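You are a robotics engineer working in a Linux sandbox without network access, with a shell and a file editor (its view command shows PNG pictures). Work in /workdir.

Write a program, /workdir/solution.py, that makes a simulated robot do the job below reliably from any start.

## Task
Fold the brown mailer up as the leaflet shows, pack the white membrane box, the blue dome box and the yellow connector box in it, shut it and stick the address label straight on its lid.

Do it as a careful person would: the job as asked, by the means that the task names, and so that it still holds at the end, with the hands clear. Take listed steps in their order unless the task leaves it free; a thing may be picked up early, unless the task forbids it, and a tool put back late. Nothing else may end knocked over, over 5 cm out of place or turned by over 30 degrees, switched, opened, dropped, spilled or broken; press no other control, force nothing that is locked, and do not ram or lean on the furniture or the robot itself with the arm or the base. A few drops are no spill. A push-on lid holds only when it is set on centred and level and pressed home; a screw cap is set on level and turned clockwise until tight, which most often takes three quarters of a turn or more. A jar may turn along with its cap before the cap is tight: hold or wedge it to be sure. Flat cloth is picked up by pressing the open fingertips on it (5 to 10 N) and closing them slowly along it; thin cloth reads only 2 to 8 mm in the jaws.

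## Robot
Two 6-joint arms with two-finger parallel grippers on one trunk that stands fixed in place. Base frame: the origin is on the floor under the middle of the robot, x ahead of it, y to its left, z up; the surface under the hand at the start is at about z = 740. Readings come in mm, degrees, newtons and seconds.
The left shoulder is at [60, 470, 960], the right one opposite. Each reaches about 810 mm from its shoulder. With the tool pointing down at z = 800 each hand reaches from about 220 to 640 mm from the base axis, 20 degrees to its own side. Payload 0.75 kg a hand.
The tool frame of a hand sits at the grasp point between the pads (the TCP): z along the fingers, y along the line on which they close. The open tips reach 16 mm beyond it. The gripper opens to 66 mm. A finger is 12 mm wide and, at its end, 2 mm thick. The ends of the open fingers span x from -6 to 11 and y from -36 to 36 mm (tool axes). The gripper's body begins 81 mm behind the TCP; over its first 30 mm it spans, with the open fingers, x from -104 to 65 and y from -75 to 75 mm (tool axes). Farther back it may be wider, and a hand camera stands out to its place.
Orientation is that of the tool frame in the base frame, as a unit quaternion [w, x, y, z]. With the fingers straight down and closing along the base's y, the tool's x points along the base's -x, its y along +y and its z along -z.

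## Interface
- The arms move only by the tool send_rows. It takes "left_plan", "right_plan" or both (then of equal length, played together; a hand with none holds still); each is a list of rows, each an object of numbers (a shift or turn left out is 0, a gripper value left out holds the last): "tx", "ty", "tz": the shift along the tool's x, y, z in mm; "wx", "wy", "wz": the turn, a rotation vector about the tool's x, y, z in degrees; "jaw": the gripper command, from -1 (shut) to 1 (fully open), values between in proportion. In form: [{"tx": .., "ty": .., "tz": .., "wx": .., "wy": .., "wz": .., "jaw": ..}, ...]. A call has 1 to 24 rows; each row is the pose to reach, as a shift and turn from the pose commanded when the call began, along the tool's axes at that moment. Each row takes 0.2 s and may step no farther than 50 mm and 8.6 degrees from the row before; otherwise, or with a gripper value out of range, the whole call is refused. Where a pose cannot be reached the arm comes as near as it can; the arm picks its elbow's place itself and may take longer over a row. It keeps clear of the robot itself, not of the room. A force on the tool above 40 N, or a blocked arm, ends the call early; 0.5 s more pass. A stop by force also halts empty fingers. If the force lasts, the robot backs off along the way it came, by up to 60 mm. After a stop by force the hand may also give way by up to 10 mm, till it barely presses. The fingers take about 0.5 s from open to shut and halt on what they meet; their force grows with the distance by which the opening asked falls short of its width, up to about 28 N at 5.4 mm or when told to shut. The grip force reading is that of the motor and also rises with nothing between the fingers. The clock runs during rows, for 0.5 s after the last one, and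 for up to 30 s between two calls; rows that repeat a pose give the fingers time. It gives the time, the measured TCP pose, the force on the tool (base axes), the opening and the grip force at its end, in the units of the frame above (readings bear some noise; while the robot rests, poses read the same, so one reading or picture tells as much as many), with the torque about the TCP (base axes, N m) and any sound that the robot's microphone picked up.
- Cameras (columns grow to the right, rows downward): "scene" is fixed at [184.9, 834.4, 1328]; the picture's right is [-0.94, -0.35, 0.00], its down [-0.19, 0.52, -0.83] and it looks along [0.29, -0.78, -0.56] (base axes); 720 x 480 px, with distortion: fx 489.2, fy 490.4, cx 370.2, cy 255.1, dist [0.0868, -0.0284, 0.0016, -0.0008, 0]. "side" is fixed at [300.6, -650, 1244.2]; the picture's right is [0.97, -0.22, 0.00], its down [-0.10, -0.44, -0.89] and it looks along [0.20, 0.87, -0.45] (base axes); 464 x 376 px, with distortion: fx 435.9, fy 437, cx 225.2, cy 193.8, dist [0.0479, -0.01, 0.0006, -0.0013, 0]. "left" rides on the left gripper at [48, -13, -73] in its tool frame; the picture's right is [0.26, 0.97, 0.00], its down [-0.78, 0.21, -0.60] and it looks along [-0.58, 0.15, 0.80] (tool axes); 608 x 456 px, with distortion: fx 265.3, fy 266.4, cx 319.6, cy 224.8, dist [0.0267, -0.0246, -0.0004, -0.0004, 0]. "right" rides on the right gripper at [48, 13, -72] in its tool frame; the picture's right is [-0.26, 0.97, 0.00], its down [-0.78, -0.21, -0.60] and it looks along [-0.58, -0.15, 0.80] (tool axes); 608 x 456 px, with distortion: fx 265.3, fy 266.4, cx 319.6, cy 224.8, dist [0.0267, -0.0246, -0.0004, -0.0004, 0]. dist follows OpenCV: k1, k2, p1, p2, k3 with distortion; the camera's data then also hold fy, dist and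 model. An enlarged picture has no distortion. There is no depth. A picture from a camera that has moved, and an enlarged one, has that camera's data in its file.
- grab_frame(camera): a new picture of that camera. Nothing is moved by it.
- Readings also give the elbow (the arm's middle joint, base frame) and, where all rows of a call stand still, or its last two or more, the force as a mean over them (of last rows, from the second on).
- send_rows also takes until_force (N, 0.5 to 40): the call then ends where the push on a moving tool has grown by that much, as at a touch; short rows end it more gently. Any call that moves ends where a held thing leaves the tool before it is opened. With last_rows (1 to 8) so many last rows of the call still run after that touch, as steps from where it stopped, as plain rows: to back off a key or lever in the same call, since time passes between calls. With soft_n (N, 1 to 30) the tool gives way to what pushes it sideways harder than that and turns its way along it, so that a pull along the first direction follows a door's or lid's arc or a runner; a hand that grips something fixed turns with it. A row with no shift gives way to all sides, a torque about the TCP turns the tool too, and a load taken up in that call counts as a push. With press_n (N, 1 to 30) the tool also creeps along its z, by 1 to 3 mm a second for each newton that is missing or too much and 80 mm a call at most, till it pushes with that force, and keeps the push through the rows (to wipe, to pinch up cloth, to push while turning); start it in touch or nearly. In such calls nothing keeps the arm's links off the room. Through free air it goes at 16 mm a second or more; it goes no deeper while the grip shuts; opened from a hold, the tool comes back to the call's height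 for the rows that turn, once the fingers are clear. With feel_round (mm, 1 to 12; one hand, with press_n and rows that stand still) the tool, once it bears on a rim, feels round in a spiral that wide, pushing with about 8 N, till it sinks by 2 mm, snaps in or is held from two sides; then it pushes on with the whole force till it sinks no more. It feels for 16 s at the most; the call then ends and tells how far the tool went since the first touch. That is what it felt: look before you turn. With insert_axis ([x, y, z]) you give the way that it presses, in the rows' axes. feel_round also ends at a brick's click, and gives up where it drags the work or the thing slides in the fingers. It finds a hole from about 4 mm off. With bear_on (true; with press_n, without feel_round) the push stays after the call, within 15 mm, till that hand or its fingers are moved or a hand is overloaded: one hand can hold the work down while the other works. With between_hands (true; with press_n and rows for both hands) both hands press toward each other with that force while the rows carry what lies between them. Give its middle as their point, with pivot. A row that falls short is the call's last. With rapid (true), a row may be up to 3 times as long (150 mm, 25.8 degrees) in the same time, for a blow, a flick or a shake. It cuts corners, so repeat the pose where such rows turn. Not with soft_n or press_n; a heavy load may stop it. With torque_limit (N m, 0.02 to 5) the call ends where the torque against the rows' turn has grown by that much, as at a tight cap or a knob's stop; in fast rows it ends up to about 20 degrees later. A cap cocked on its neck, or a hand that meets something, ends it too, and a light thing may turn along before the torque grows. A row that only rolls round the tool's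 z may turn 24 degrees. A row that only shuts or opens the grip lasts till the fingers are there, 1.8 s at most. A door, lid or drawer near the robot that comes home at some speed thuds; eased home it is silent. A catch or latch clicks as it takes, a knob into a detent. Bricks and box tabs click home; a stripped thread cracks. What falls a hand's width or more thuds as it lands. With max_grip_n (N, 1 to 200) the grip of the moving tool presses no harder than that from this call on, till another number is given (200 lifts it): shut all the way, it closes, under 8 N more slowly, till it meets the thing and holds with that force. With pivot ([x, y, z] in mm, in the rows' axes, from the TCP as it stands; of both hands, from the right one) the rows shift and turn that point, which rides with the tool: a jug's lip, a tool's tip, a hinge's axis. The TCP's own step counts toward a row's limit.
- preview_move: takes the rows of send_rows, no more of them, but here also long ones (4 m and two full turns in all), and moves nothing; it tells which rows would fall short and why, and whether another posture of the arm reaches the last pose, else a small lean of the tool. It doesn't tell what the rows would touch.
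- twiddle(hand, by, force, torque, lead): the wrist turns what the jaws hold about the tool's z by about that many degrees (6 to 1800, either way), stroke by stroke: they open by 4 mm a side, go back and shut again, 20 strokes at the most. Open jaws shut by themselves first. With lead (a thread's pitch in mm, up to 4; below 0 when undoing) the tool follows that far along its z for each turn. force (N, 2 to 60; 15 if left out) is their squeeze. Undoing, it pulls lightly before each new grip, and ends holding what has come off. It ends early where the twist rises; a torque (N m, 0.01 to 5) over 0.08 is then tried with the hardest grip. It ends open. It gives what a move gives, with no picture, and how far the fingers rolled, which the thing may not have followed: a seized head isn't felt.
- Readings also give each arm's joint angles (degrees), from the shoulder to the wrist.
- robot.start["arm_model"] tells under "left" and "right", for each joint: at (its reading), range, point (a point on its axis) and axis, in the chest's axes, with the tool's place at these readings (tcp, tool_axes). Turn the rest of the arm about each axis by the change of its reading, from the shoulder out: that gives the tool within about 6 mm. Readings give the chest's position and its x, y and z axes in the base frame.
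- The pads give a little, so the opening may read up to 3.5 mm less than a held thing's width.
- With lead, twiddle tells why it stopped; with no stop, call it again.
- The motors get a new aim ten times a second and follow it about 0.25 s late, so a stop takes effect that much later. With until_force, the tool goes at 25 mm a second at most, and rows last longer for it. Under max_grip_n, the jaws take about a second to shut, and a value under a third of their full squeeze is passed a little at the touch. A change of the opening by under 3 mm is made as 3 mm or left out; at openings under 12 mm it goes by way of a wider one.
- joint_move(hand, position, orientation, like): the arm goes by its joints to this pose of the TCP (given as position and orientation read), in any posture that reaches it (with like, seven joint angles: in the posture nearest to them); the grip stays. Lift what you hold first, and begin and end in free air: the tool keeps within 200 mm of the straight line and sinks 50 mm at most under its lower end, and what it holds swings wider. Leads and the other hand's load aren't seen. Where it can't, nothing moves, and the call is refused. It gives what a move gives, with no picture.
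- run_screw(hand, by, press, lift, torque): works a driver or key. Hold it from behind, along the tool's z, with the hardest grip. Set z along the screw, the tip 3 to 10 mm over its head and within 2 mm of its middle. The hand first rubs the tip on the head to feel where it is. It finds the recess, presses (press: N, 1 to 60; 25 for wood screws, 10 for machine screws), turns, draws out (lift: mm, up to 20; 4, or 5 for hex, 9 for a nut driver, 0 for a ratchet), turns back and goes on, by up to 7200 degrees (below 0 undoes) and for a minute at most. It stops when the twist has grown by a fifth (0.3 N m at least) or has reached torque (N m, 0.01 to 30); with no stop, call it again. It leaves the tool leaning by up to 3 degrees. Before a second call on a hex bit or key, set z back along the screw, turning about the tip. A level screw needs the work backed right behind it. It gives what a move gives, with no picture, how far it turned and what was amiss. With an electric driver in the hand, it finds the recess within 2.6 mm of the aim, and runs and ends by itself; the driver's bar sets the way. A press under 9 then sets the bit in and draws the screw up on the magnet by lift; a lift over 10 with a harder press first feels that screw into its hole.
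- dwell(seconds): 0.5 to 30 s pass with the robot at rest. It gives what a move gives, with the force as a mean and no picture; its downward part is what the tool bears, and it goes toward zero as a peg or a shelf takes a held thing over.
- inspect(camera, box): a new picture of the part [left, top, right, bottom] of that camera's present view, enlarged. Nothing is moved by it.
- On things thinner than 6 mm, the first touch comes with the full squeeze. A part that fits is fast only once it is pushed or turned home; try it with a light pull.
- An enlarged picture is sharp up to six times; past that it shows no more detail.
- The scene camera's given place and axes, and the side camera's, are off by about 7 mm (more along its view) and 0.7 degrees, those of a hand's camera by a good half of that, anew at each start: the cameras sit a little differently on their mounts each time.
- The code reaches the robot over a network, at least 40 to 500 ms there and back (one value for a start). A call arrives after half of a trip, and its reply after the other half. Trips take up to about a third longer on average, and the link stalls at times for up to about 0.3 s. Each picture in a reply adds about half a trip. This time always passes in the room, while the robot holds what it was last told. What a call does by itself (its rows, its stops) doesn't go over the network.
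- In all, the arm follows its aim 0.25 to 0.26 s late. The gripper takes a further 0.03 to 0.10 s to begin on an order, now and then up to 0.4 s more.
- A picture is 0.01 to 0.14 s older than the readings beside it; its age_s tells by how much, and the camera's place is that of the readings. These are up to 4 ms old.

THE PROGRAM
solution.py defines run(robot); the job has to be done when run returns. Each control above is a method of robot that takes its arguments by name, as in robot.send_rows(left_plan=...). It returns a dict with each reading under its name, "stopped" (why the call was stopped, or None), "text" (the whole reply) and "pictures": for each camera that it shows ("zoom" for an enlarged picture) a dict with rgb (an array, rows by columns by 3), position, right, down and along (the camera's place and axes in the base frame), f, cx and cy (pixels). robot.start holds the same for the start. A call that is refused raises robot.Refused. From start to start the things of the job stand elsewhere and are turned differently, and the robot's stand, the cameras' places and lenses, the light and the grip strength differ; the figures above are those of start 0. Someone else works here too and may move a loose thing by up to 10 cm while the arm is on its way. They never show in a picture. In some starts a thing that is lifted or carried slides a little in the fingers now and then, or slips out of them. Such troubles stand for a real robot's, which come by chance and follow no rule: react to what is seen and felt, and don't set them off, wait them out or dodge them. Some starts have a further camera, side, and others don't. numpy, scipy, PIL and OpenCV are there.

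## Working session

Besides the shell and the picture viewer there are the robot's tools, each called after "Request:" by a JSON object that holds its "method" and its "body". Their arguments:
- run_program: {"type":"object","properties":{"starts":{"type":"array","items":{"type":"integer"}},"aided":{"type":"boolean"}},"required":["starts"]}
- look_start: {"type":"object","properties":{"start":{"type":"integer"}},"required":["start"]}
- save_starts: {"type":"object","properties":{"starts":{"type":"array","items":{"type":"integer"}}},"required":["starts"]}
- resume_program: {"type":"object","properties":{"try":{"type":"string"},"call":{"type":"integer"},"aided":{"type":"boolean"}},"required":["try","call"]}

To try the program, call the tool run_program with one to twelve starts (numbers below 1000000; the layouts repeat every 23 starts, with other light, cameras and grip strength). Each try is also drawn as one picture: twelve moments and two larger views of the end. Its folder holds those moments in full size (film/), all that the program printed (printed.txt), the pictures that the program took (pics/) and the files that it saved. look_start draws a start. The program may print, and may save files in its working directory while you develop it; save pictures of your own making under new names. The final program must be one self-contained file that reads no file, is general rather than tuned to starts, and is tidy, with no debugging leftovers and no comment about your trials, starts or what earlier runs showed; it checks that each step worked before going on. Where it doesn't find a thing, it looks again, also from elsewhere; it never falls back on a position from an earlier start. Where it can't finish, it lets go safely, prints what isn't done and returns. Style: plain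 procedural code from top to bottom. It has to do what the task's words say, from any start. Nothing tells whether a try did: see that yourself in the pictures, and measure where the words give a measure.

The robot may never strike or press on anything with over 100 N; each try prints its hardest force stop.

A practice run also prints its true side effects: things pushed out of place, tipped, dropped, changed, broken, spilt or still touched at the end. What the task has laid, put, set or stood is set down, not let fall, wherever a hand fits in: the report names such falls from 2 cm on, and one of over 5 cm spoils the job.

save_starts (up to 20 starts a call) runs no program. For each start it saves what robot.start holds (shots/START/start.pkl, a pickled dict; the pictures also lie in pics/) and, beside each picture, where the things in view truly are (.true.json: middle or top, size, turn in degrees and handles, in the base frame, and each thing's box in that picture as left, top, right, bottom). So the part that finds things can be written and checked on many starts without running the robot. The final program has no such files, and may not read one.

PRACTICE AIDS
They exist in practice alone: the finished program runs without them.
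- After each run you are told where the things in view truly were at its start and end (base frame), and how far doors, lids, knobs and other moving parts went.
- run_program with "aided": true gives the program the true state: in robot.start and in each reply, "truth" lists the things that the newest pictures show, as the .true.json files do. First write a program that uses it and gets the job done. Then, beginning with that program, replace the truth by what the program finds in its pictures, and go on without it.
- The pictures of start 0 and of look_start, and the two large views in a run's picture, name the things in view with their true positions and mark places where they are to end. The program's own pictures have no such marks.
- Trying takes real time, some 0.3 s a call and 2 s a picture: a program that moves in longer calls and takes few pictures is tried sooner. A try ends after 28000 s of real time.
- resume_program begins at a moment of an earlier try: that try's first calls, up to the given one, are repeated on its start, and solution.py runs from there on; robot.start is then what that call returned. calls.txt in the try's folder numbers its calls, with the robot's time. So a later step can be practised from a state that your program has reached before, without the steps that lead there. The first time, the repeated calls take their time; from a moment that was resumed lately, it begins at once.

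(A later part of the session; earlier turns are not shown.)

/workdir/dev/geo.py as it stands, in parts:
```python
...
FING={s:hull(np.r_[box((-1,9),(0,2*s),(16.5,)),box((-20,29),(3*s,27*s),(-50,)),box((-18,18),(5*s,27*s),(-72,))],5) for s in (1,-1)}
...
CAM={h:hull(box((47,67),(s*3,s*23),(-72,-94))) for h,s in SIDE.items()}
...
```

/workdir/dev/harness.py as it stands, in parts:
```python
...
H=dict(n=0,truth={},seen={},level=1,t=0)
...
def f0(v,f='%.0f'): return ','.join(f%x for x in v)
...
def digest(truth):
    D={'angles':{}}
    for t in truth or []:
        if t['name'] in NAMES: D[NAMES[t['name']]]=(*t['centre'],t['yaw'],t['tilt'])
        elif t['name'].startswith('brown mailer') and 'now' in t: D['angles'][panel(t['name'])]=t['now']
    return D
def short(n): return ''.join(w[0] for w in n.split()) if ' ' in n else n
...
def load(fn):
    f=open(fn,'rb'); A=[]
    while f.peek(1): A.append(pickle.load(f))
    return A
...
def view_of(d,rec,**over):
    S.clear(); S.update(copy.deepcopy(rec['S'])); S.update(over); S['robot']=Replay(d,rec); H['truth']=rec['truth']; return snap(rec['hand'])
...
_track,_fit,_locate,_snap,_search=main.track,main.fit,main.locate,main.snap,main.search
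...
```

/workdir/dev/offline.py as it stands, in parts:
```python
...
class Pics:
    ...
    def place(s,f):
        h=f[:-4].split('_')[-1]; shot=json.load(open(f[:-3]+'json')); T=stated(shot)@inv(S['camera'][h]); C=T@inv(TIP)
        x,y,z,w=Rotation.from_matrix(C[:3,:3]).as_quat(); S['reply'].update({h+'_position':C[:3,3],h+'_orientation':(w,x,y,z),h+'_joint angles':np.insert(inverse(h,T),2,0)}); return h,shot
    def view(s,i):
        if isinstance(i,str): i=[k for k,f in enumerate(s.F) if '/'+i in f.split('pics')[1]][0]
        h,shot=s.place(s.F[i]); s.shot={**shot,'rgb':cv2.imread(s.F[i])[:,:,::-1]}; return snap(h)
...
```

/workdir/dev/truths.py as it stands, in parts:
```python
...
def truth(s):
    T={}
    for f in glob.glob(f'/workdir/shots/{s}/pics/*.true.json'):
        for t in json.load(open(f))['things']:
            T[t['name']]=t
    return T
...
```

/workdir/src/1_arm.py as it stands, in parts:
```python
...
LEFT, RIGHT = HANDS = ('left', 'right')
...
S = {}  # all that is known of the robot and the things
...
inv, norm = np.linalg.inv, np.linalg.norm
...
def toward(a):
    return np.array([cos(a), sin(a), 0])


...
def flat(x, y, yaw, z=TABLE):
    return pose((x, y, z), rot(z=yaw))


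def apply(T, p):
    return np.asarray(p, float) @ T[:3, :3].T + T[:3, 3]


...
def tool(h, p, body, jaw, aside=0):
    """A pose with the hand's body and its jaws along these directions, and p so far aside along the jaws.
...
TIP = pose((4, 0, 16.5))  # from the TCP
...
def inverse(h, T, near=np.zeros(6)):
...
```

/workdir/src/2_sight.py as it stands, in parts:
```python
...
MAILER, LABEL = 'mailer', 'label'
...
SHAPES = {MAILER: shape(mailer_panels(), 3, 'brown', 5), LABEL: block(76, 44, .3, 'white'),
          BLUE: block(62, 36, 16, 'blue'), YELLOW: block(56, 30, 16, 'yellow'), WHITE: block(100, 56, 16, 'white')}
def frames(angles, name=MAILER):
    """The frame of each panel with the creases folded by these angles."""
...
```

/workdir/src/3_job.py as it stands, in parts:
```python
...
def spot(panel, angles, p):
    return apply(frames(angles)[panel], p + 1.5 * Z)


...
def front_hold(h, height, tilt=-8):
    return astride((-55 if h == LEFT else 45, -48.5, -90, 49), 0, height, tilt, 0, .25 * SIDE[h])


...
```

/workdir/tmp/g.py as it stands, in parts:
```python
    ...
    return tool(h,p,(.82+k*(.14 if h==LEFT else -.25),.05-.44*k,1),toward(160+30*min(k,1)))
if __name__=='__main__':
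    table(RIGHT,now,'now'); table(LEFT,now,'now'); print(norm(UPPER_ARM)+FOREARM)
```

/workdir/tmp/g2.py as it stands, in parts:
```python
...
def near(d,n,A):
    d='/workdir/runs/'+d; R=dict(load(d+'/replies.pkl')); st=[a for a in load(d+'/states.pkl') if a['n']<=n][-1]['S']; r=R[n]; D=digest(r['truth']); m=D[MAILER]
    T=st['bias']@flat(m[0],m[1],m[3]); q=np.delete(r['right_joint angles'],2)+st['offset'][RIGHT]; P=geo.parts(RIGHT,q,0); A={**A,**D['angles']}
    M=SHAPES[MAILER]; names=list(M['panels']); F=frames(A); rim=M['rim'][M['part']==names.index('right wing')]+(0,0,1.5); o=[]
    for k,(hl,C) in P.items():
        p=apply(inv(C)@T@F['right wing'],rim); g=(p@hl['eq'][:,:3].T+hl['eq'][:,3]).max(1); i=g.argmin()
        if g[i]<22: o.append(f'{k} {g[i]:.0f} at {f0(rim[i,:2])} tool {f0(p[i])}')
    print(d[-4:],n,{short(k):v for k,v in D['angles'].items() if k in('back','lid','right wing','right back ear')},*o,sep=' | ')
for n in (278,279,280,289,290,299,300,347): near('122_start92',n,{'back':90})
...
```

```bash
cd /workdir; cat > tmp/g3.py <<'E'
from harness import *
def show(d,ns):
    d='/workdir/runs/'+d; R=dict(load(d+'/replies.pkl'))
    for n in ns:
        r=R[n]; w,x,y,z=r['right_orientation']; Q=Rotation.from_quat((x,y,z,w)).as_matrix(); F=Q.T@r['right_contact_force']; M=Q.T@r['right_moment']*1000
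        print(d[-4:],n,'F tool',f0(F),'M',f0(M),'point',f0(np.cross(F,M)/(F@F)),'q',f0(r['right_joint angles']),{short(k):round(v) for k,v in digest(r['truth'])['angles'].items()})
show('122_start92',(278,279,280,281,289,290,291,299,300,301,347,348)); show('120_start2013',(299,300,301)); show('120_start72',(294,295,296)); show('112_start60',(291,292,293,302,303)); show('112_start46',(367,368,369))
E
dev/py /workdir/tmp/g3.py
```

```text
rt92 278 F tool 2,-3,-3 M -57,-123,-13 point -13,9,-22 q 41,54,0,66,51,45,35 {'rbe': -32, 'lfe': 0, 'front': 81, 'rw': 0, 'lo': 0, 'ro': 0, 'lt': 1, 'rt': 1, 'ri': 47, 'li': 43}
rt92 279 F tool -4,1,5 M 48,118,-2 point -13,5,-11 q 50,43,0,87,39,22,18 {'rbe': 34, 'lfe': 0, 'ro': 0, 'rt': 1, 'ri': 47, 'front': 81, 'rw': 0, 'lo': 0, 'rfe': 0, 'lt': 1}
rt92 280 F tool -2,-13,-8 M -664,23,268 point -14,23,-36 q 55,50,0,72,-21,28,65 {'rbe': 36, 'ro': -5, 'lfe': 0, 'rt': 1, 'ri': 47, 'front': 84, 'rw': 10, 'lo': 2, 'rfe': 0, 'lt': 1}
rt92 281 F tool -3,-14,-8 M -677,53,299 point -14,22,-36 q 55,50,0,72,-21,28,65 {'rbe': 36, 'ro': -5, 'lfe': 0, 'rt': 1, 'ri': 47, 'front': 84, 'rw': 11, 'lo': 2, 'rfe': 0, 'lt': 1}
rt92 289 F tool -5,-0,5 M 23,83,3 point -8,3,-8 q 50,45,0,83,39,25,15 {'rbe': 43, 'ro': 0, 'lfe': 0, 'rt': 1, 'ri': 47, 'front': 82, 'rw': 1, 'lo': 1, 'rfe': 0, 'lt': 0}
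rt92 290 F tool -1,-14,-9 M -644,87,310 point -13,22,-33 q 54,52,0,68,-15,28,57 {'rbe': 41, 'ro': -4, 'rt': 1, 'lfe': 0, 'ri': 47, 'front': 85, 'rw': 10, 'lo': 2, 'rfe': 0, 'lt': 0}
rt92 291 F tool -1,-14,-7 M -656,53,366 point -20,21,-39 q 54,52,0,68,-15,28,57 {'rbe': 41, 'ro': -4, 'rt': 1, 'lfe': 0, 'ri': 47, 'front': 85, 'rw': 10, 'lo': 2, 'rfe': 0, 'lt': 0}
rt92 299 F tool -5,0,4 M 27,103,49 point -9,9,-13 q 49,48,0,78,36,28,12 {'rbe': 43, 'lfe': 0, 'ro': 0, 'rt': 1, 'ri': 47, 'front': 82, 'rw': 0, 'lo': 1, 'rfe': 0, 'lt': 0}
rt92 300 F tool 1,-14,-9 M -706,72,284 point -12,22,-35 q 53,54,0,64,-8,29,46 {'rbe': 31, 'lfe': 0, 'ro': -2, 'rt': 1, 'ri': 47, 'front': 85, 'rw': 2, 'lo': 2, 'rfe': 0, 'lt': 0}
rt92 301 F tool -1,-14,-7 M -709,-18,289 point -17,22,-40 q 53,54,0,64,-8,29,46 {'rbe': 31, 'lfe': 0, 'ro': -2, 'rt': 1, 'ri': 47, 'front': 86, 'rw': 2, 'lo': 2, 'rfe': 0, 'lt': 0}
rt92 347 F tool -4,-0,4 M 38,42,7 point -6,6,-5 q 51,43,0,87,36,21,18 {'rbe': 51, 'ro': 0, 'lfe': -1, 'rt': 1, 'ri': 47, 'front': 81, 'rw': -1, 'lo': 0, 'rfe': 0, 'lt': 0}
rt92 348 F tool 2,-4,-5 M -269,-39,183 point -22,21,-28 q 60,51,0,70,-19,28,63 {'rbe': 161, 'lfe': -1, 'front': 81, 'back': 82, 'ro': 0, 'rw': -1, 'lo': 0, 'lid': 2, 'rt': 1, 'rfe': 0}
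2013 299 F tool -4,2,5 M 15,4,26 point 0,4,-1 q 50,43,0,88,41,21,21 {'rbe': 40, 'lfe': 0, 'ro': 0, 'rt': 0, 'ri': 46, 'front': 81, 'rw': 0, 'lo': 0, 'rfe': 0, 'lt': 1}
2013 300 F tool -3,-14,-8 M -612,104,351 point -15,23,-32 q 56,50,0,72,-24,27,72 {'rbe': 48, 'ro': -6, 'lfe': 0, 'rt': 1, 'ri': 46, 'front': 84, 'rw': 16, 'lo': 2, 'rfe': 0, 'lt': 1}
2013 301 F tool 1,-3,-4 M 53,25,52 point -3,-10,7 q 61,51,0,72,-24,27,71 {'rbe': 124, 'lfe': 0, 'ro': 0, 'front': 82, 'rfe': 0, 'rw': 12, 'lo': 1, 'rt': 1, 'back': 87, 'ri': 46}
rt72 294 F tool -3,1,4 M 18,74,48 point -10,8,-9 q 50,43,0,88,42,19,16 {'rbe': 43, 'lfe': 0, 'ro': 0, 'rt': 0, 'ri': 47, 'front': 81, 'rw': 0, 'lo': 0, 'rfe': 0, 'lt': 0}
rt72 295 F tool -1,-14,-9 M -671,-31,357 point -20,23,-35 q 56,50,0,72,-26,26,68 {'rbe': 46, 'ro': -5, 'lfe': 0, 'rt': 0, 'ri': 47, 'front': 84, 'rw': 15, 'lo': 2, 'rfe': 0, 'lt': 0}
rt72 296 F tool -0,-2,-3 M 119,86,15 point 17,-26,12 q 61,51,0,72,-26,25,68 {'rbe': 121, 'lfe': 0, 'ro': 0, 'front': 83, 'rfe': 0, 'rw': 12, 'lo': 1, 'rt': 0, 'ri': 47, 'back': 92}
rt60 291 F tool -4,-0,5 M 32,53,27 point -6,6,-5 q 51,43,0,88,38,17,16 {'rbe': 36, 'lfe': 0, 'ro': 0, 'rt': 1, 'ri': 45, 'front': 81, 'rw': 1, 'lo': 1, 'rfe': 0, 'lt': 0}
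rt60 292 F tool -1,-13,-10 M -665,-4,271 point -13,24,-33 q 56,50,0,72,-24,23,65 {'rbe': 38, 'lfe': 0, 'ro': -6, 'rt': 1, 'ri': 45, 'front': 84, 'rw': 10, 'lo': 2, 'rfe': 0, 'lt': 0}
rt60 293 F tool -3,-14,-8 M -700,3,297 point -16,25,-37 q 56,50,0,72,-24,23,65 {'rbe': 38, 'lfe': 0, 'ro': -6, 'rt': 1, 'ri': 45, 'front': 84, 'rw': 10, 'lo': 2, 'rfe': 0, 'lt': 0}
rt60 302 F tool -1,-13,-10 M -618,-30,284 point -15,22,-30 q 56,51,0,71,-23,24,63 {'rbe': 45, 'lfe': 0, 'ro': -5, 'rt': 1, 'ri': 45, 'front': 84, 'rw': 14, 'lo': 2, 'rfe': 0, 'lt': 0}
rt60 303 F tool -2,-12,-7 M -628,-48,298 point -19,25,-37 q 56,51,0,71,-23,24,63 {'rbe': 46, 'lfe': 0, 'ro': -4, 'rt': 1, 'ri': 45, 'front': 84, 'rw': 16, 'lo': 2, 'rfe': 0, 'lt': 0}
rt46 367 F tool -5,1,5 M -8,83,22 point -8,1,-8 q 50,43,0,87,41,22,17 {'rbe': 45, 'lfe': 0, 'ro': 0, 'rt': 0, 'ri': 49, 'front': 81, 'rw': 1, 'lo': 1, 'rfe': 0, 'lt': 0}
rt46 368 F tool -3,-14,-9 M -606,77,268 point -11,22,-31 q 56,50,0,72,-21,28,66 {'rbe': 47, 'ro': -6, 'lfe': 0, 'rt': 0, 'ri': 49, 'front': 85, 'rw': 20, 'lo': 2, 'rfe': 0, 'lt': 0}
rt46 369 F tool 1,-3,-4 M 85,46,-8 point 8,-13,13 q 61,51,0,71,-22,28,65 {'rbe': 121, 'lfe': 0, 'ro': 0, 'front': 82, 'rfe': 0, 'rw': 14, 'lo': 1, 'rt': 0, 'ri': 49, 'back': 90}
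```

```bash
cd /workdir; cat > tmp/g4.py <<'E'
from harness import *
import geo,itertools
M=SHAPES[MAILER]; names=list(M['panels'])
def rim(n): return M['rim'][M['part']==names.index(n)]+(0,0,1.5)
def gap(P,hl): return (P@hl['eq'][:,:3].T+hl['eq'][:,3]).max(1).min()
def table(h,hand,show=False,radius=122):
    W=np.concatenate([apply(frames({'back':b})[n],rim(n)) for b in (85,89,93,97) for n in (h+' wing','lid')]); W0=np.concatenate([apply(frames({'back':84})[n],rim(n)) for n in (h+' wing','lid')]); I=apply(frames({h+' inner':47})[h+' inner'],rim(h+' inner'))
    parts={**geo.BODY,'cam':geo.CAM[h],'f1':geo.FING[1],'f2':geo.FING[-1]}; R=[]
    for angle in (-43,-15,5,25,35,45,55,65,80,100,120,140,168):
        p=spot('right back ear',{'back':86,'right back ear':angle},(radius,70,-7)); p+=np.interp(angle,(-40,20),(1,0))*np.array((3,13,0))
        T=hand(h,p+np.interp(angle,(0,30,80,120),(0,1,1,0))*np.array((2,4,-3)),angle); C=T@inv(TIP)
        g={k:gap(apply(inv(C),W if 20<angle<=100 else W0),v) for k,v in parts.items()}; gi=min(gap(apply(inv(C),I),v) for v in parts.values())
        q=inverse(h,(flat(364,132,-90) if h==RIGHT else flat(380,40,-79))@T); low=min(apply(C,v['V'])[:,2].min() for k,v in parts.items() if k[0]!='f')
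        k=min(g,key=g.get); R.append((g[k] if 20<angle<=140 else 99,gi,low,abs(q[4])))
        if show: print(angle,f0(p),k,'%.0f'%g[k],'inner %.0f low %.0f'%(gi,low),'q',f0(q))
    return np.min(R,0)
def make(a,b,c,ly=.44,j0=160,lx=.25):
    def hand(h,p,angle):
        e=np.interp(angle,(110,168),(0,.3)); k1=np.interp(angle,a,(0,1))+e; k2=np.interp(angle,b,(0,1))+e; k3=np.interp(angle,c,(0,1))
        return tool(h,p,(.82+k2*(.14 if h==LEFT else -lx),.05-ly*k1,1),toward(j0+(190-j0)*k3))
    return hand
if __name__=='__main__':
    print(table(RIGHT,make((0,80),(0,80),(0,80)),True)); print('left',table(LEFT,make((0,80),(0,80),(0,80))))
    O=[]
    for a,b,c in itertools.product(((0,80),(0,45),(-15,25)),((0,80),(25,80),(45,100),(80,120)),((0,80),(45,100),(80,120))):
        O.append((table(RIGHT,make(a,b,c)),a,b,c))
    for o in sorted(O,key=lambda o:-o[0][0])[:22]: print(*o,'left',table(LEFT,make(*o[1:])))
E
dev/py /workdir/tmp/g4.py
```

```text
-43 112,90,21 cam 12 inner 36 low 39 q 41,55,66,47,43,36
-15 121,73,22 f1 13 inner 27 low 40 q 41,52,73,51,40,32
5 123,57,23 rail 15 inner 20 low 41 q 43,49,79,52,37,27
25 122,43,23 rail 9 inner 17 low 46 q 46,46,84,50,29,17
35 120,37,24 rail 7 inner 19 low 48 q 48,45,86,47,25,15
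45 118,32,24 rail 6 inner 18 low 49 q 50,44,87,41,21,14
55 114,28,25 rail 5 inner 18 low 52 q 52,43,88,33,18,18
65 110,24,25 rail 9 inner 19 low 55 q 54,43,88,21,16,25
80 102,20,25 rail 17 inner 22 low 61 q 57,43,88,-2,14,43
100 91,17,25 rail 16 inner 27 low 62 q 58,44,85,-5,16,46
120 80,19,25 rail 30 inner 25 low 64 q 59,46,82,-11,18,53
140 70,24,25 f1 25 inner 22 low 66 q 60,48,78,-18,21,60
168 60,36,24 f2 12 inner 24 low 64 q 61,51,72,-25,25,66
[ 4.7 16.7 38.9 14.5]
left [12.2  3.8 33.6 23.2]
[11.9  7.9 37.4  7.5] (0, 45) (80, 120) (0, 80) left [11.9  3.8 36.8 19.1]
[11.9  7.9 35.4  7.5] (-15, 25) (80, 120) (0, 80) left [11.9  3.8 35.4 19.1]
[11.5 11.6 35.3  7.5] (0, 45) (80, 120) (45, 100) left [11.5  3.8 35.3 19.3]
[11.5 12.1 35.0  7.5] (-15, 25) (80, 120) (45, 100) left [11.5  3.8 35.0 19.3]
[10.7 10.5 38.9  7.5] (0, 80) (80, 120) (0, 80) left [10.7  3.8 36.8 19.1]
[10.4  7.9 37.4  7.6] (0, 45) (45, 100) (0, 80) left [12.2  3.8 36.8 20.6]
[10.4  7.9 35.4  7.6] (-15, 25) (45, 100) (0, 80) left [12.8  3.8 35.4 20.6]
[ 9.9 11.3 37.9  7.5] (0, 80) (80, 120) (45, 100) left [ 9.9  3.8 36.8 19.3]
[ 9.8 11.0 38.9  8.2] (0, 45) (25, 80) (0, 80) left [12.2  3.8 34.3 22.1]
[ 9.8  9.2 35.4  8.2] (-15, 25) (25, 80) (0, 80) left [12.8  3.8 34.3 20.7]
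[ 9.1 12.2 38.9  9.9] (0, 80) (45, 100) (0, 80) left [11.3  3.8 36.8 21.9]
[ 8.8 11.6 35.3  7.6] (0, 45) (45, 100) (45, 100) left [12.4  3.8 33.4 20.8]
[ 8.8 12.1 35.0  7.6] (-15, 25) (45, 100) (45, 100) left [12.8  3.8 33.4 20.8]
[ 8.5 11.6 38.9  8.7] (-15, 25) (0, 80) (0, 80) left [14.5  3.8 32.3 23.0]
[ 8.4 11.3 36.2  7.5] (0, 80) (80, 120) (80, 120) left [ 8.4  3.8 35.2 19.6]
[ 8.4 11.6 35.3  7.5] (0, 45) (80, 120) (80, 120) left [ 8.4  3.8 35.2 19.6]
[ 8.4 12.1 35.0  7.5] (-15, 25) (80, 120) (80, 120) left [ 8.4  3.8 35.0 19.6]
[ 8.2 13.1 38.9  9.0] (0, 45) (0, 80) (0, 80) left [13.9  3.8 32.7 23.2]
[ 7.0 11.3 37.9  9.8] (0, 80) (45, 100) (45, 100) left [11.3  3.8 33.7 22.1]
[ 6.2 12.0 38.0  8.0] (0, 45) (25, 80) (45, 100) left [12.9  3.8 30.5 22.3]
[ 6.2 12.1 35.1  8.0] (-15, 25) (25, 80) (45, 100) left [12.8  3.8 30.5 20.9]
[ 5.9 14.1 38.9 14.5] (0, 80) (25, 80) (0, 80) left [12.1  3.8 34.5 23.2]
```

```bash
cd /workdir; cp tmp/g4.py dev/ears.py; sed -i 's/for b in (85,89,93,97)/for b in (85,90,95,100)/; s/^    parts={\*\*geo.BODY,/    parts={**geo.BODY,"rail":RAIL,/; s/^def rim/RAIL=geo.hull(geo.box((-25,20),(-75,75),(-79,-96)))\ndef rim/' dev/ears.py; cat > tmp/g5.py <<'E'
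from ears import *
print(table(RIGHT,make((0,80),(0,80),(0,80)),True)); print('left',table(LEFT,make((0,80),(0,80),(0,80))))
O=[]
for a,b,c in itertools.product(((0,80),(0,60),(0,45)),((0,80),(20,80),(40,90)),((0,80),(0,40),(45,100),(80,120))):
    O.append((table(RIGHT,make(a,b,c),radius=125),a,b,c))
for o in sorted(O,key=lambda o:-o[0][0]): print(*o)
E
dev/py /workdir/tmp/g5.py
```

```text
-43 112,90,21 cam 12 inner 38 low 44 q 41,55,66,47,43,36
-15 121,73,22 f1 13 inner 27 low 45 q 41,52,73,51,40,32
5 123,57,23 f1 19 inner 20 low 46 q 43,49,79,52,37,27
25 122,43,23 rail 16 inner 17 low 51 q 46,46,84,50,29,17
35 120,37,24 rail 14 inner 19 low 53 q 48,45,86,47,25,15
45 118,32,24 rail 13 inner 18 low 55 q 50,44,87,41,21,14
55 114,28,25 f1 7 inner 18 low 57 q 52,43,88,33,18,18
65 110,24,25 f1 4 inner 19 low 61 q 54,43,88,21,16,25
80 102,20,25 f1 12 inner 22 low 66 q 57,43,88,-2,14,43
100 91,17,25 f1 13 inner 29 low 68 q 58,44,85,-5,16,46
120 80,19,25 motor 31 inner 29 low 70 q 59,46,82,-11,18,53
140 70,24,25 f1 25 inner 25 low 68 q 60,48,78,-18,21,60
168 60,36,24 f2 12 inner 22 low 64 q 61,51,72,-25,25,66
[ 4.3 16.7 44.3 14.5]
left [11.0  4.4 38.6 23.2]
[12.3  5.5 44.2  7.4] (0, 45) (40, 90) (0, 40)
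[11.5  7.4 44.2  8.0] (0, 60) (40, 90) (0, 40)
[11.3 10.2 44.2  7.9] (0, 60) (40, 90) (0, 80)
[10.7  8.4 42.8  7.4] (0, 45) (40, 90) (0, 80)
[10.5  8.9 44.2 10.3] (0, 60) (20, 80) (0, 40)
[10.1 10.4 44.2 11.0] (0, 60) (0, 80) (0, 40)
[ 9.8  7.9 44.2  8.0] (0, 45) (20, 80) (0, 40)
[ 9.6  9.9 43.4 11.4] (0, 80) (40, 90) (45, 100)
[ 9.2  8.6 44.2  8.7] (0, 45) (0, 80) (0, 40)
[ 9.1  9.9 43.4  7.8] (0, 60) (40, 90) (45, 100)
[ 9.1 10.3 42.1  7.3] (0, 45) (40, 90) (45, 100)
[ 8.5  7.7 44.2 11.5] (0, 80) (40, 90) (0, 40)
[ 8.3 13.1 44.2 10.2] (0, 60) (20, 80) (0, 80)
[ 7.8 11.0 44.2  7.9] (0, 45) (20, 80) (0, 80)
[ 7.7 12.1 44.2 11.5] (0, 80) (40, 90) (0, 80)
[ 7.4 12.5 44.2  8.6] (0, 45) (0, 80) (0, 80)
[ 7.2 14.6 44.2 11.0] (0, 60) (0, 80) (0, 80)
[ 7.0 13.3 44.2 14.2] (0, 80) (20, 80) (0, 80)
[ 6.9 15.2 44.2 14.2] (0, 80) (0, 80) (0, 80)
[ 6.7 11.7 44.2 14.1] (0, 80) (20, 80) (45, 100)
[ 6.3 11.5 44.2 10.1] (0, 60) (20, 80) (45, 100)
[ 6.3 11.2 44.2  7.8] (0, 45) (20, 80) (45, 100)
[ 6.0 13.5 44.2 14.1] (0, 80) (0, 80) (45, 100)
[ 5.6 13.4 44.2 10.8] (0, 60) (0, 80) (45, 100)
[ 5.6 13.2 44.2  8.4] (0, 45) (0, 80) (45, 100)
[ 5.6  9.6 44.2 14.2] (0, 80) (20, 80) (0, 40)
[ 4.5  9.9 43.4 11.1] (0, 80) (40, 90) (80, 120)
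[ 4.5  9.9 43.4  7.7] (0, 60) (40, 90) (80, 120)
[ 4.5 10.3 42.1  7.3] (0, 45) (40, 90) (80, 120)
[ 4.4 11.4 44.2 14.2] (0, 80) (0, 80) (0, 40)
[ 4.3 13.5 44.2 13.8] (0, 80) (0, 80) (80, 120)
[ 4.3 11.7 44.2 13.8] (0, 80) (20, 80) (80, 120)
[ 4.3 13.4 44.2 10.7] (0, 60) (0, 80) (80, 120)
[ 4.3 11.5 44.2  9.9] (0, 60) (20, 80) (80, 120)
[ 4.3 13.2 44.2  8.4] (0, 45) (0, 80) (80, 120)
[ 4.3 11.2 44.2  7.8] (0, 45) (20, 80) (80, 120)
```

```bash
cd /workdir; cat > tmp/g5.py <<'E'
from ears import *
for r in (124,125,126):
  for a,b,c in ((60,60,60),(50,50,50),(60,80,60),(55,80,55),(55,70,55),(60,90,60),(50,70,50)):
    print(r,a,b,c,table(RIGHT,make((0,a),(0,b),(0,c)),radius=r),table(LEFT,make((0,a),(0,b),(0,c)),radius=r))
table(RIGHT,make((0,55),(0,80),(0,55)),True,125)
E
dev/py /workdir/tmp/g5.py; grep -h "fold_ear:[0-9]*>send" runs/112_*/full.txt runs/120_*/full.txt | grep " l-" | grep -o " li=[0-9]*" | sort | uniq -c | tr '\n' ' '
```

```text
124 60 60 60 [ 7.2 14.2 44.2 13.6] [14.1  4.1 38.2 23.0]
124 50 50 50 [ 5.7 13.6 44.2 13.3] [15.5  3.1 38.0 23.0]
124 60 80 60 [ 8.0 13.0 44.2 11.1] [13.2  4.3 39.9 23.0]
124 55 80 55 [10.3 11.5 44.2  9.6] [14.9  4.3 40.2 23.0]
124 55 70 55 [ 9.5 12.4 44.2 10.7] [15.1  3.9 39.6 23.0]
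124 60 90 60 [ 8.2 12.3 44.2 10.1] [12.9  4.4 40.4 23.0]
124 50 70 50 [ 8.7 10.7 44.2 10.7] [15.1  3.9 39.8 23.0]
125 60 60 60 [ 8.1 13.7 44.2 13.5] [14.4  3.5 38.3 22.9]
125 50 50 50 [ 6.3 13.3 44.2 13.2] [16.4  3.1 38.0 22.9]
125 60 80 60 [ 8.9 12.8 44.2 11.0] [13.5  3.9 39.9 22.9]
125 55 80 55 [10.9 11.3 44.2  9.5] [15.8  4.1 40.2 22.9]
125 55 70 55 [10.0 12.2 44.2 10.5] [16.0  3.9 39.7 22.9]
125 60 90 60 [ 9.1 12.1 44.2 10.0] [13.2  4.3 40.5 22.9]
125 50 70 50 [ 9.3 10.6 44.2 10.5] [16.0  3.5 39.8 22.9]
126 60 60 60 [ 9.0 13.3 44.1 13.3] [14.8  2.9 38.3 22.8]
126 50 50 50 [ 6.9 12.9 44.1 13.0] [17.3  2.7 38.1 22.8]
126 60 80 60 [ 9.8 12.4 44.1 10.9] [13.8  4.0 40.0 22.8]
126 55 80 55 [11.5 11.2 44.1  9.4] [16.7  3.6 40.3 22.8]
126 55 70 55 [10.6 12.1 44.1 10.4] [16.9  3.4 39.7 22.8]
126 60 90 60 [10.1 11.9 44.1  9.8] [13.5  4.4 40.5 22.8]
126 50 70 50 [ 9.8 10.5 44.1 10.4] [16.9  3.0 39.8 22.8]
-43 114,92,21 cam 12 inner 38 low 44 q 41,55,66,48,43,35
-15 124,73,22 f1 15 inner 26 low 45 q 41,51,74,51,40,31
5 126,57,23 rail 22 inner 18 low 46 q 43,48,80,53,36,25
25 125,41,24 rail 18 inner 15 low 51 q 47,44,87,51,24,9
35 123,36,24 rail 16 inner 12 low 52 q 49,43,90,47,19,4
45 120,30,24 f1 11 inner 11 low 56 q 52,42,91,38,13,6
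55 116,25,25 f1 12 inner 12 low 60 q 54,42,92,18,10,21
65 111,21,25 f1 14 inner 15 low 63 q 55,42,91,7,11,32
80 103,17,25 f1 15 inner 21 low 66 q 57,43,88,-3,14,44
100 91,14,25 f1 16 inner 29 low 68 q 58,44,86,-5,16,47
120 78,16,25 d405 33 inner 29 low 70 q 60,46,82,-11,18,53
140 67,22,25 f2 26 inner 25 low 68 q 61,48,78,-18,21,60
168 57,36,24 f2 13 inner 25 low 64 q 61,51,72,-25,25,66
```

Request:
{"method": "save_starts", "body": {"starts": [92]}}

```text
shots/92: start.pkl, pics/000_scene.true.json, pics/000_right.true.json, pics/000_left.true.json, pics/000_side.true.json
```

```bash
cd /workdir; cat > tmp/k.py <<'E'
from offline import *
import harness
def test(views,h,tag,truth=None):
    c=[f'{h} {n}' for n in('outer','top','inner')]; S['angles'].update(zip(c,(48,38,18))); H['fits']=[]
    ok=harness._track(views,[dict(zip(c,(45,3,22)))])
    print(tag,h,ok,*['%.2f/%d %s'%(f['share'],f['hits'],f0([f['angles'][k] for k in c])) for f in H['fits'][:2]],'=> sum %.0f'%sum(S['angles'][k] for k in c),truth and [truth.get(k) for k in c],sep=' | ')
P=Pics('121_start92'); st=load('/workdir/runs/122_start92/states.pkl')[-1]['S']
for k in('offset','mount','bloom','grey','angles'): S[k]=st[k]
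S['angles'].update({k:90 for k in('left outer','left top','left inner','left back ear','left front ear','front','back')}); S[MAILER]=flat(366,103,-90)
S['reply'].update(left_gripper_width=9,right_gripper_width=10); P.place([f for f in P.F if '460_' in f][0])
V=[P.view('459_'),P.view('460_')]; test(V,RIGHT,'bad92'); S[MAILER]=flat(366,103,-90); test(V[1:],RIGHT,'bad92 one view')
for d in sorted(glob.glob('/workdir/runs/120_*')+glob.glob('/workdir/runs/112_*')):
    V=[r for r in load(d+'/views.pkl') if r['where'].startswith('lock_side')]
    for h in HANDS:
        i=[i for i,r in enumerate(V) if r['S']['holder']!=h][0]
        views=[view_of(d,r) for r in V[i:i+2]]; test(views,h,d[-4:],{**V[i]['truth']['angles'],**V[i+1]['truth']['angles']})
E
dev/py /workdir/tmp/k.py
```

```text
bad92 | right | True | 0.99/140 50,30,18 | 0.98/151 50,12,18 | => sum 98 | None
bad92 one view | right | True | 0.99/129 49,30,18 | 0.99/140 50,13,18 | => sum 98 | None
rt46 | left | True | 0.83/106 23,42,17 | 0.78/87 22,32,22 | => sum 81 | [None, 38.5, 15.5]
rt46 | right | True | 0.92/108 39,40,18 | 0.92/122 39,26,21 | => sum 97 | [None, 28.1, 19.1]
rt51 | left | True | 0.99/135 43,40,18 | 0.99/147 44,19,16 | => sum 101 | [None, 38.4, 13.1]
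rt51 | right | True | 0.97/112 46,33,18 | 0.97/125 46,17,16 | => sum 97 | [None, 37.9, 16.6]
rt52 | left | True | 0.85/105 32,47,18 | 0.89/117 31,32,17 | => sum 80 | [None, 39.8, 13.2]
rt52 | right | True | 0.99/196 46,35,18 | 0.99/207 46,14,17 | => sum 99 | [None, 37.3, 17.4]
rt53 | left | True | 0.90/129 35,47,18 | 0.91/142 35,30,16 | => sum 100 | [None, 37.9, 14.9]
rt53 | right | True | 0.99/137 44,35,18 | 0.99/151 44,17,22 | => sum 98 | [None, 37.9, 20.0]
rt58 | left | True | 0.96/68 45,37,18 | 0.96/82 45,16,24 | => sum 100 | [None, 39.5, 13.8]
rt58 | right | True | 0.98/121 45,34,18 | 0.99/132 45,16,17 | => sum 97 | [None, 36.4, 16.2]
rt60 | left | True | 0.90/65 46,39,18 | 0.93/78 46,19,16 | => sum 81 | [None, 39.8, 15.3]
rt60 | right | True | 0.98/199 42,36,18 | 0.98/212 42,21,20 | => sum 96 | [None, 34.9, 18.1]
rt62 | left | True | 0.96/69 46,36,16 | 0.94/76 46,17,22 | => sum 97 | [None, 38.1, 15.5]
rt62 | right | True | 0.99/119 45,36,17 | 0.99/130 45,17,17 | => sum 98 | [None, 37.6, 17.5]
rt64 | left | True | 0.96/99 32,53,18 | 0.98/94 45,20,16 | => sum 102 | [None, 37.7, 17.0]
rt64 | right | True | 0.96/148 43,38,18 | 0.96/160 43,21,19 | => sum 98 | [None, 40.8, 18.8]
rt65 | left | True | 0.90/72 46,37,18 | 0.90/85 46,17,23 | => sum 101 | [None, 38.7, 15.2]
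rt65 | right | True | 0.97/200 44,38,18 | 0.96/208 44,19,17 | => sum 100 | [None, 36.5, 21.7]
rt66 | left | True | 0.92/119 37,45,18 | 0.92/132 38,24,22 | => sum 100 | [None, 40.4, 15.8]
rt66 | right | True | 0.99/129 42,36,18 | 0.99/142 42,20,18 | => sum 96 | [None, 36.3, 19.4]
rt67 | left | True | 0.99/145 47,35,18 | 0.99/156 47,15,16 | => sum 100 | [None, 39.7, 14.1]
rt67 | right | True | 0.98/127 45,34,18 | 0.99/138 45,17,18 | => sum 98 | [None, 37.9, 18.8]
rt68 | left | True | 0.96/73 46,37,18 | 0.98/87 46,17,16 | => sum 100 | [None, 38.1, 17.9]
rt68 | right | True | 0.89/116 48,31,18 | 0.92/131 48,13,17 | => sum 79 | [None, 35.5, 19.8]
2013 | left | True | 0.97/71 44,36,15 | 0.98/82 45,18,27 | => sum 96 | [None, 38.7, 13.8]
2013 | right | True | 0.91/115 39,40,18 | 0.92/134 39,32,-7 | => sum 97 | [None, 36.2, 18.4]
2014 | left | True | 0.94/76 42,40,18 | 0.94/138 25,39,24 | => sum 101 | [None, 37.7, 14.9]
2014 | right | True | 0.99/134 46,35,18 | 0.99/144 46,16,17 | => sum 99 | [None, 35.2, 20.0]
2015 | left | True | 0.98/122 27,56,18 | 0.96/89 44,17,23 | => sum 101 | [None, 38.4, 15.8]
2015 | right | True | 0.99/137 43,39,18 | 0.99/149 43,20,16 | => sum 99 | [None, 39.0, 19.4]
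2016 | left | True | 0.96/69 47,39,18 | 0.96/79 47,18,16 | => sum 103 | [None, 37.6, 13.9]
2016 | right | True | 0.99/116 44,35,18 | 0.99/127 44,19,18 | => sum 97 | [None, 36.6, 17.8]
2017 | left | True | 0.96/73 43,40,18 | 0.96/118 27,29,21 | => sum 101 | [None, 38.7, 12.1]
2017 | right | True | 0.98/128 45,35,18 | 0.97/142 45,18,17 | => sum 98 | [None, 37.9, 18.4]
2018 | left | True | 0.94/75 44,37,18 | 0.91/105 33,31,16 | => sum 99 | [None, 37.5, 15.7]
2018 | right | True | 0.98/115 45,29,9 | 0.98/125 45,18,17 | => sum 83 | [None, 34.6, 16.9]
2020 | left | True | 0.96/71 47,35,18 | 0.97/86 47,16,21 | => sum 100 | [None, 38.4, 15.0]
2020 | right | True | 0.96/159 46,36,18 | 0.97/172 46,17,16 | => sum 100 | [None, 35.9, 17.9]
2021 | left | True | 0.93/133 40,43,18 | 0.94/148 44,18,16 | => sum 100 | [None, 39.6, 15.6]
2021 | right | True | 0.97/145 43,37,18 | 0.97/158 43,18,22 | => sum 98 | [None, 38.1, 18.4]
2022 | left | True | 0.95/84 43,20,16 | 0.95/84 44,19,22 | => sum 79 | [None, 39.7, 14.3]
2022 | right | True | 0.98/126 41,39,18 | 0.99/145 41,21,16 | => sum 99 | [None, 40.9, 17.2]
2023 | left | True | 0.96/69 47,35,18 | 0.95/79 47,16,16 | => sum 99 | [None, 41.2, 14.1]
2023 | right | True | 0.98/122 45,32,18 | 0.99/136 45,14,19 | => sum 95 | [None, 38.2, 19.5]
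rt69 | left | True | 0.94/72 47,29,7 | 0.94/82 47,16,20 | => sum 83 | [None, 37.0, 15.9]
rt69 | right | True | 0.99/114 47,32,18 | 0.99/124 48,14,18 | => sum 97 | [None, 34.9, 16.2]
rt72 | left | True | 0.96/80 43,20,16 | 0.96/80 43,20,21 | => sum 79 | [None, 40.2, 14.4]
rt72 | right | True | 0.90/115 35,30,15 | 0.90/114 35,30,18 | => sum 80 | [None, 34.2, 17.8]
```

```bash
cd /workdir; cat > tmp/k2.py <<'E'
from offline import *
import harness
def test(views,h,tag,truth=None):
    c=[f'{h} {n}' for n in('outer','top','inner')]; S['angles'].update(zip(c,(47,38,18))); H['fits']=[]
    ok=harness._track(views,[dict(zip(c,(45,3,22))),dict(zip(c,(45,20,20)))])
    print(tag,ok,*['%.2f/%d %s'%(f['share'],f['hits'],f0([f['angles'][k] for k in c])) for f in H['fits'][:3]],'=> sum %.0f'%sum(S['angles'][k] for k in c),truth and [truth.get(k) for k in c],sep=' | ')
P=Pics('121_start92'); st=load('/workdir/runs/122_start92/states.pkl')[-1]['S']
for k in('offset','mount','bloom','grey','angles',MAILER): S[k]=st[k]
print(inv(S[MAILER])@front_hold(RIGHT,150))
S['reply'].update(left_gripper_width=2,right_gripper_width=66); P.place([f for f in P.F if '367_' in f][0])
V=[P.view('366_'),P.view('367_')]; test(V,RIGHT,'bad92')
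for d in sorted(glob.glob('/workdir/runs/12[02]_*')+glob.glob('/workdir/runs/112_*')):
    V=[r for r in load(d+'/views.pkl') if r['where'].startswith('change_hands')]
    views=[view_of(d,r) for r in V[:2]]; test(views,RIGHT,d[-4:],{**V[0]['truth']['angles'],**V[1]['truth']['angles']})
E
dev/py /workdir/tmp/k2.py; sed -n 207,214p src/3_job.py
```

```text
[[ -1.0  -0.0  -0.2  45.0]
 [ -0.0   1.0   0.1 -48.5]
 [  0.2   0.1  -1.0 151.2]
 [  0.0   0.0   0.0   1.0]]
bad92 | True | 0.96/47 53,29,-2 | 0.94/45 64,-1,16 | 0.94/45 62,10,7 | => sum 81 | None
rt46 | True | 0.93/51 48,39,4 | 0.93/52 47,20,27 | 0.93/51 48,30,14 | => sum 91 | [None, None, 18.8]
rt51 | True | 0.96/53 44,53,1 | 0.96/53 45,39,17 | 0.96/54 44,47,8 | => sum 98 | [None, None, 16.4]
rt52 | True | 0.90/47 47,45,7 | 0.90/47 48,29,24 | 0.90/47 47,37,16 | => sum 99 | [None, None, 17.2]
rt53 | True | 0.93/55 45,53,4 | 0.90/52 53,25,24 | 0.93/55 49,39,14 | => sum 102 | [None, None, 19.8]
rt58 | True | 0.96/65 47,49,1 | 0.94/65 50,31,19 | 0.94/64 49,39,10 | => sum 98 | [None, None, 16.0]
rt60 | True | 0.93/51 44,48,4 | 0.91/53 47,25,26 | 0.91/52 45,37,15 | => sum 96 | [None, None, 17.9]
rt62 | True | 0.94/49 44,48,7 | 0.91/48 50,22,26 | 0.94/50 44,39,15 | => sum 98 | [None, None, 17.4]
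rt64 | True | 0.93/64 48,48,6 | 0.93/63 51,32,20 | 0.93/62 50,40,12 | => sum 102 | [None, None, 18.6]
rt65 | True | 0.92/55 41,55,7 | 0.90/56 42,40,22 | 0.90/56 41,48,14 | => sum 102 | [None, None, 21.5]
rt66 | True | 0.90/60 42,50,8 | 0.92/59 55,16,29 | 0.90/60 43,41,18 | => sum 100 | [None, None, 19.3]
rt67 | True | 0.91/69 55,46,-1 | 0.92/70 55,35,12 | 0.92/70 56,39,6 | => sum 100 | [None, None, 18.6]
rt68 | True | 0.93/51 46,50,5 | 0.94/51 48,33,21 | 0.94/50 46,42,13 | => sum 100 | [None, None, 19.6]
2013 | True | 0.95/55 44,51,3 | 0.95/56 47,33,20 | 0.95/55 45,43,12 | => sum 99 | [None, None, 18.2]
2014 | True | 0.91/61 55,47,-2 | 0.91/62 55,35,12 | 0.91/61 56,40,5 | => sum 100 | [None, None, 19.8]
2015 | True | 0.91/68 52,36,11 | 0.75/56 52,33,21 | 0.87/66 49,41,12 | => sum 99 | [None, None, 19.2]
2016 | True | 0.95/53 46,52,-1 | 0.93/55 46,38,16 | 0.93/54 45,47,6 | => sum 97 | [None, None, 17.6]
2017 | True | 0.83/45 43,46,8 | 0.84/46 55,12,29 | 0.83/45 46,33,18 | => sum 97 | [None, None, 18.2]
2018 | True | 0.94/50 43,47,4 | 0.94/51 44,31,22 | 0.94/50 44,39,12 | => sum 95 | [None, None, 16.7]
2020 | True | 0.98/54 46,50,4 | 0.98/55 45,37,19 | 0.98/55 45,45,11 | => sum 99 | [None, None, 17.7]
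2021 | True | 0.95/69 55,37,7 | 0.81/59 61,12,28 | 0.94/68 58,23,17 | => sum 99 | [None, None, 18.2]
2022 | True | 0.92/57 43,51,5 | 0.76/47 61,10,27 | 0.94/58 44,42,14 | => sum 100 | [None, None, 17.1]
2023 | True | 0.92/48 45,48,10 | 0.68/34 45,15,32 | 0.92/48 45,40,18 | => sum 103 | [None, None, 19.3]
rt69 | True | 0.95/53 48,48,1 | 0.95/52 50,30,18 | 0.93/51 49,38,11 | => sum 97 | [None, None, 16.0]
rt72 | True | 0.95/54 42,48,7 | 0.95/53 44,28,26 | 0.95/54 42,38,17 | => sum 96 | [None, None, 17.6]
rt82 | True | 0.93/52 45,52,4 | 0.70/39 49,34,24 | 0.93/51 47,44,11 | => sum 101 | [None, None, 18.8]
rt92 | True | 0.95/55 50,51,-0 | 0.95/53 55,29,18 | 0.95/55 50,44,7 | => sum 101 | [None, None, 19.3]
def astride(edge, inset, height, tilt, width, lean=0):
    """A pose with the jaws across a crease, the inner finger so far inside it and the hand tilted inward."""
    x, y, outward, _ = edge
    s = -np.sign(lean) or np.sign(cos(heading(S[MAILER][:, 0]) + outward - 60))
    body, jaw = (-sin(tilt), lean, cos(tilt)), (s * cos(tilt), 0, s * sin(tilt))
    hand = tool(RIGHT, (-inset, 0, height + 5 * abs(lean)), body, jaw, -s * width / 2)
    return S[MAILER] @ flat(x, y, outward, 0) @ hand
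```

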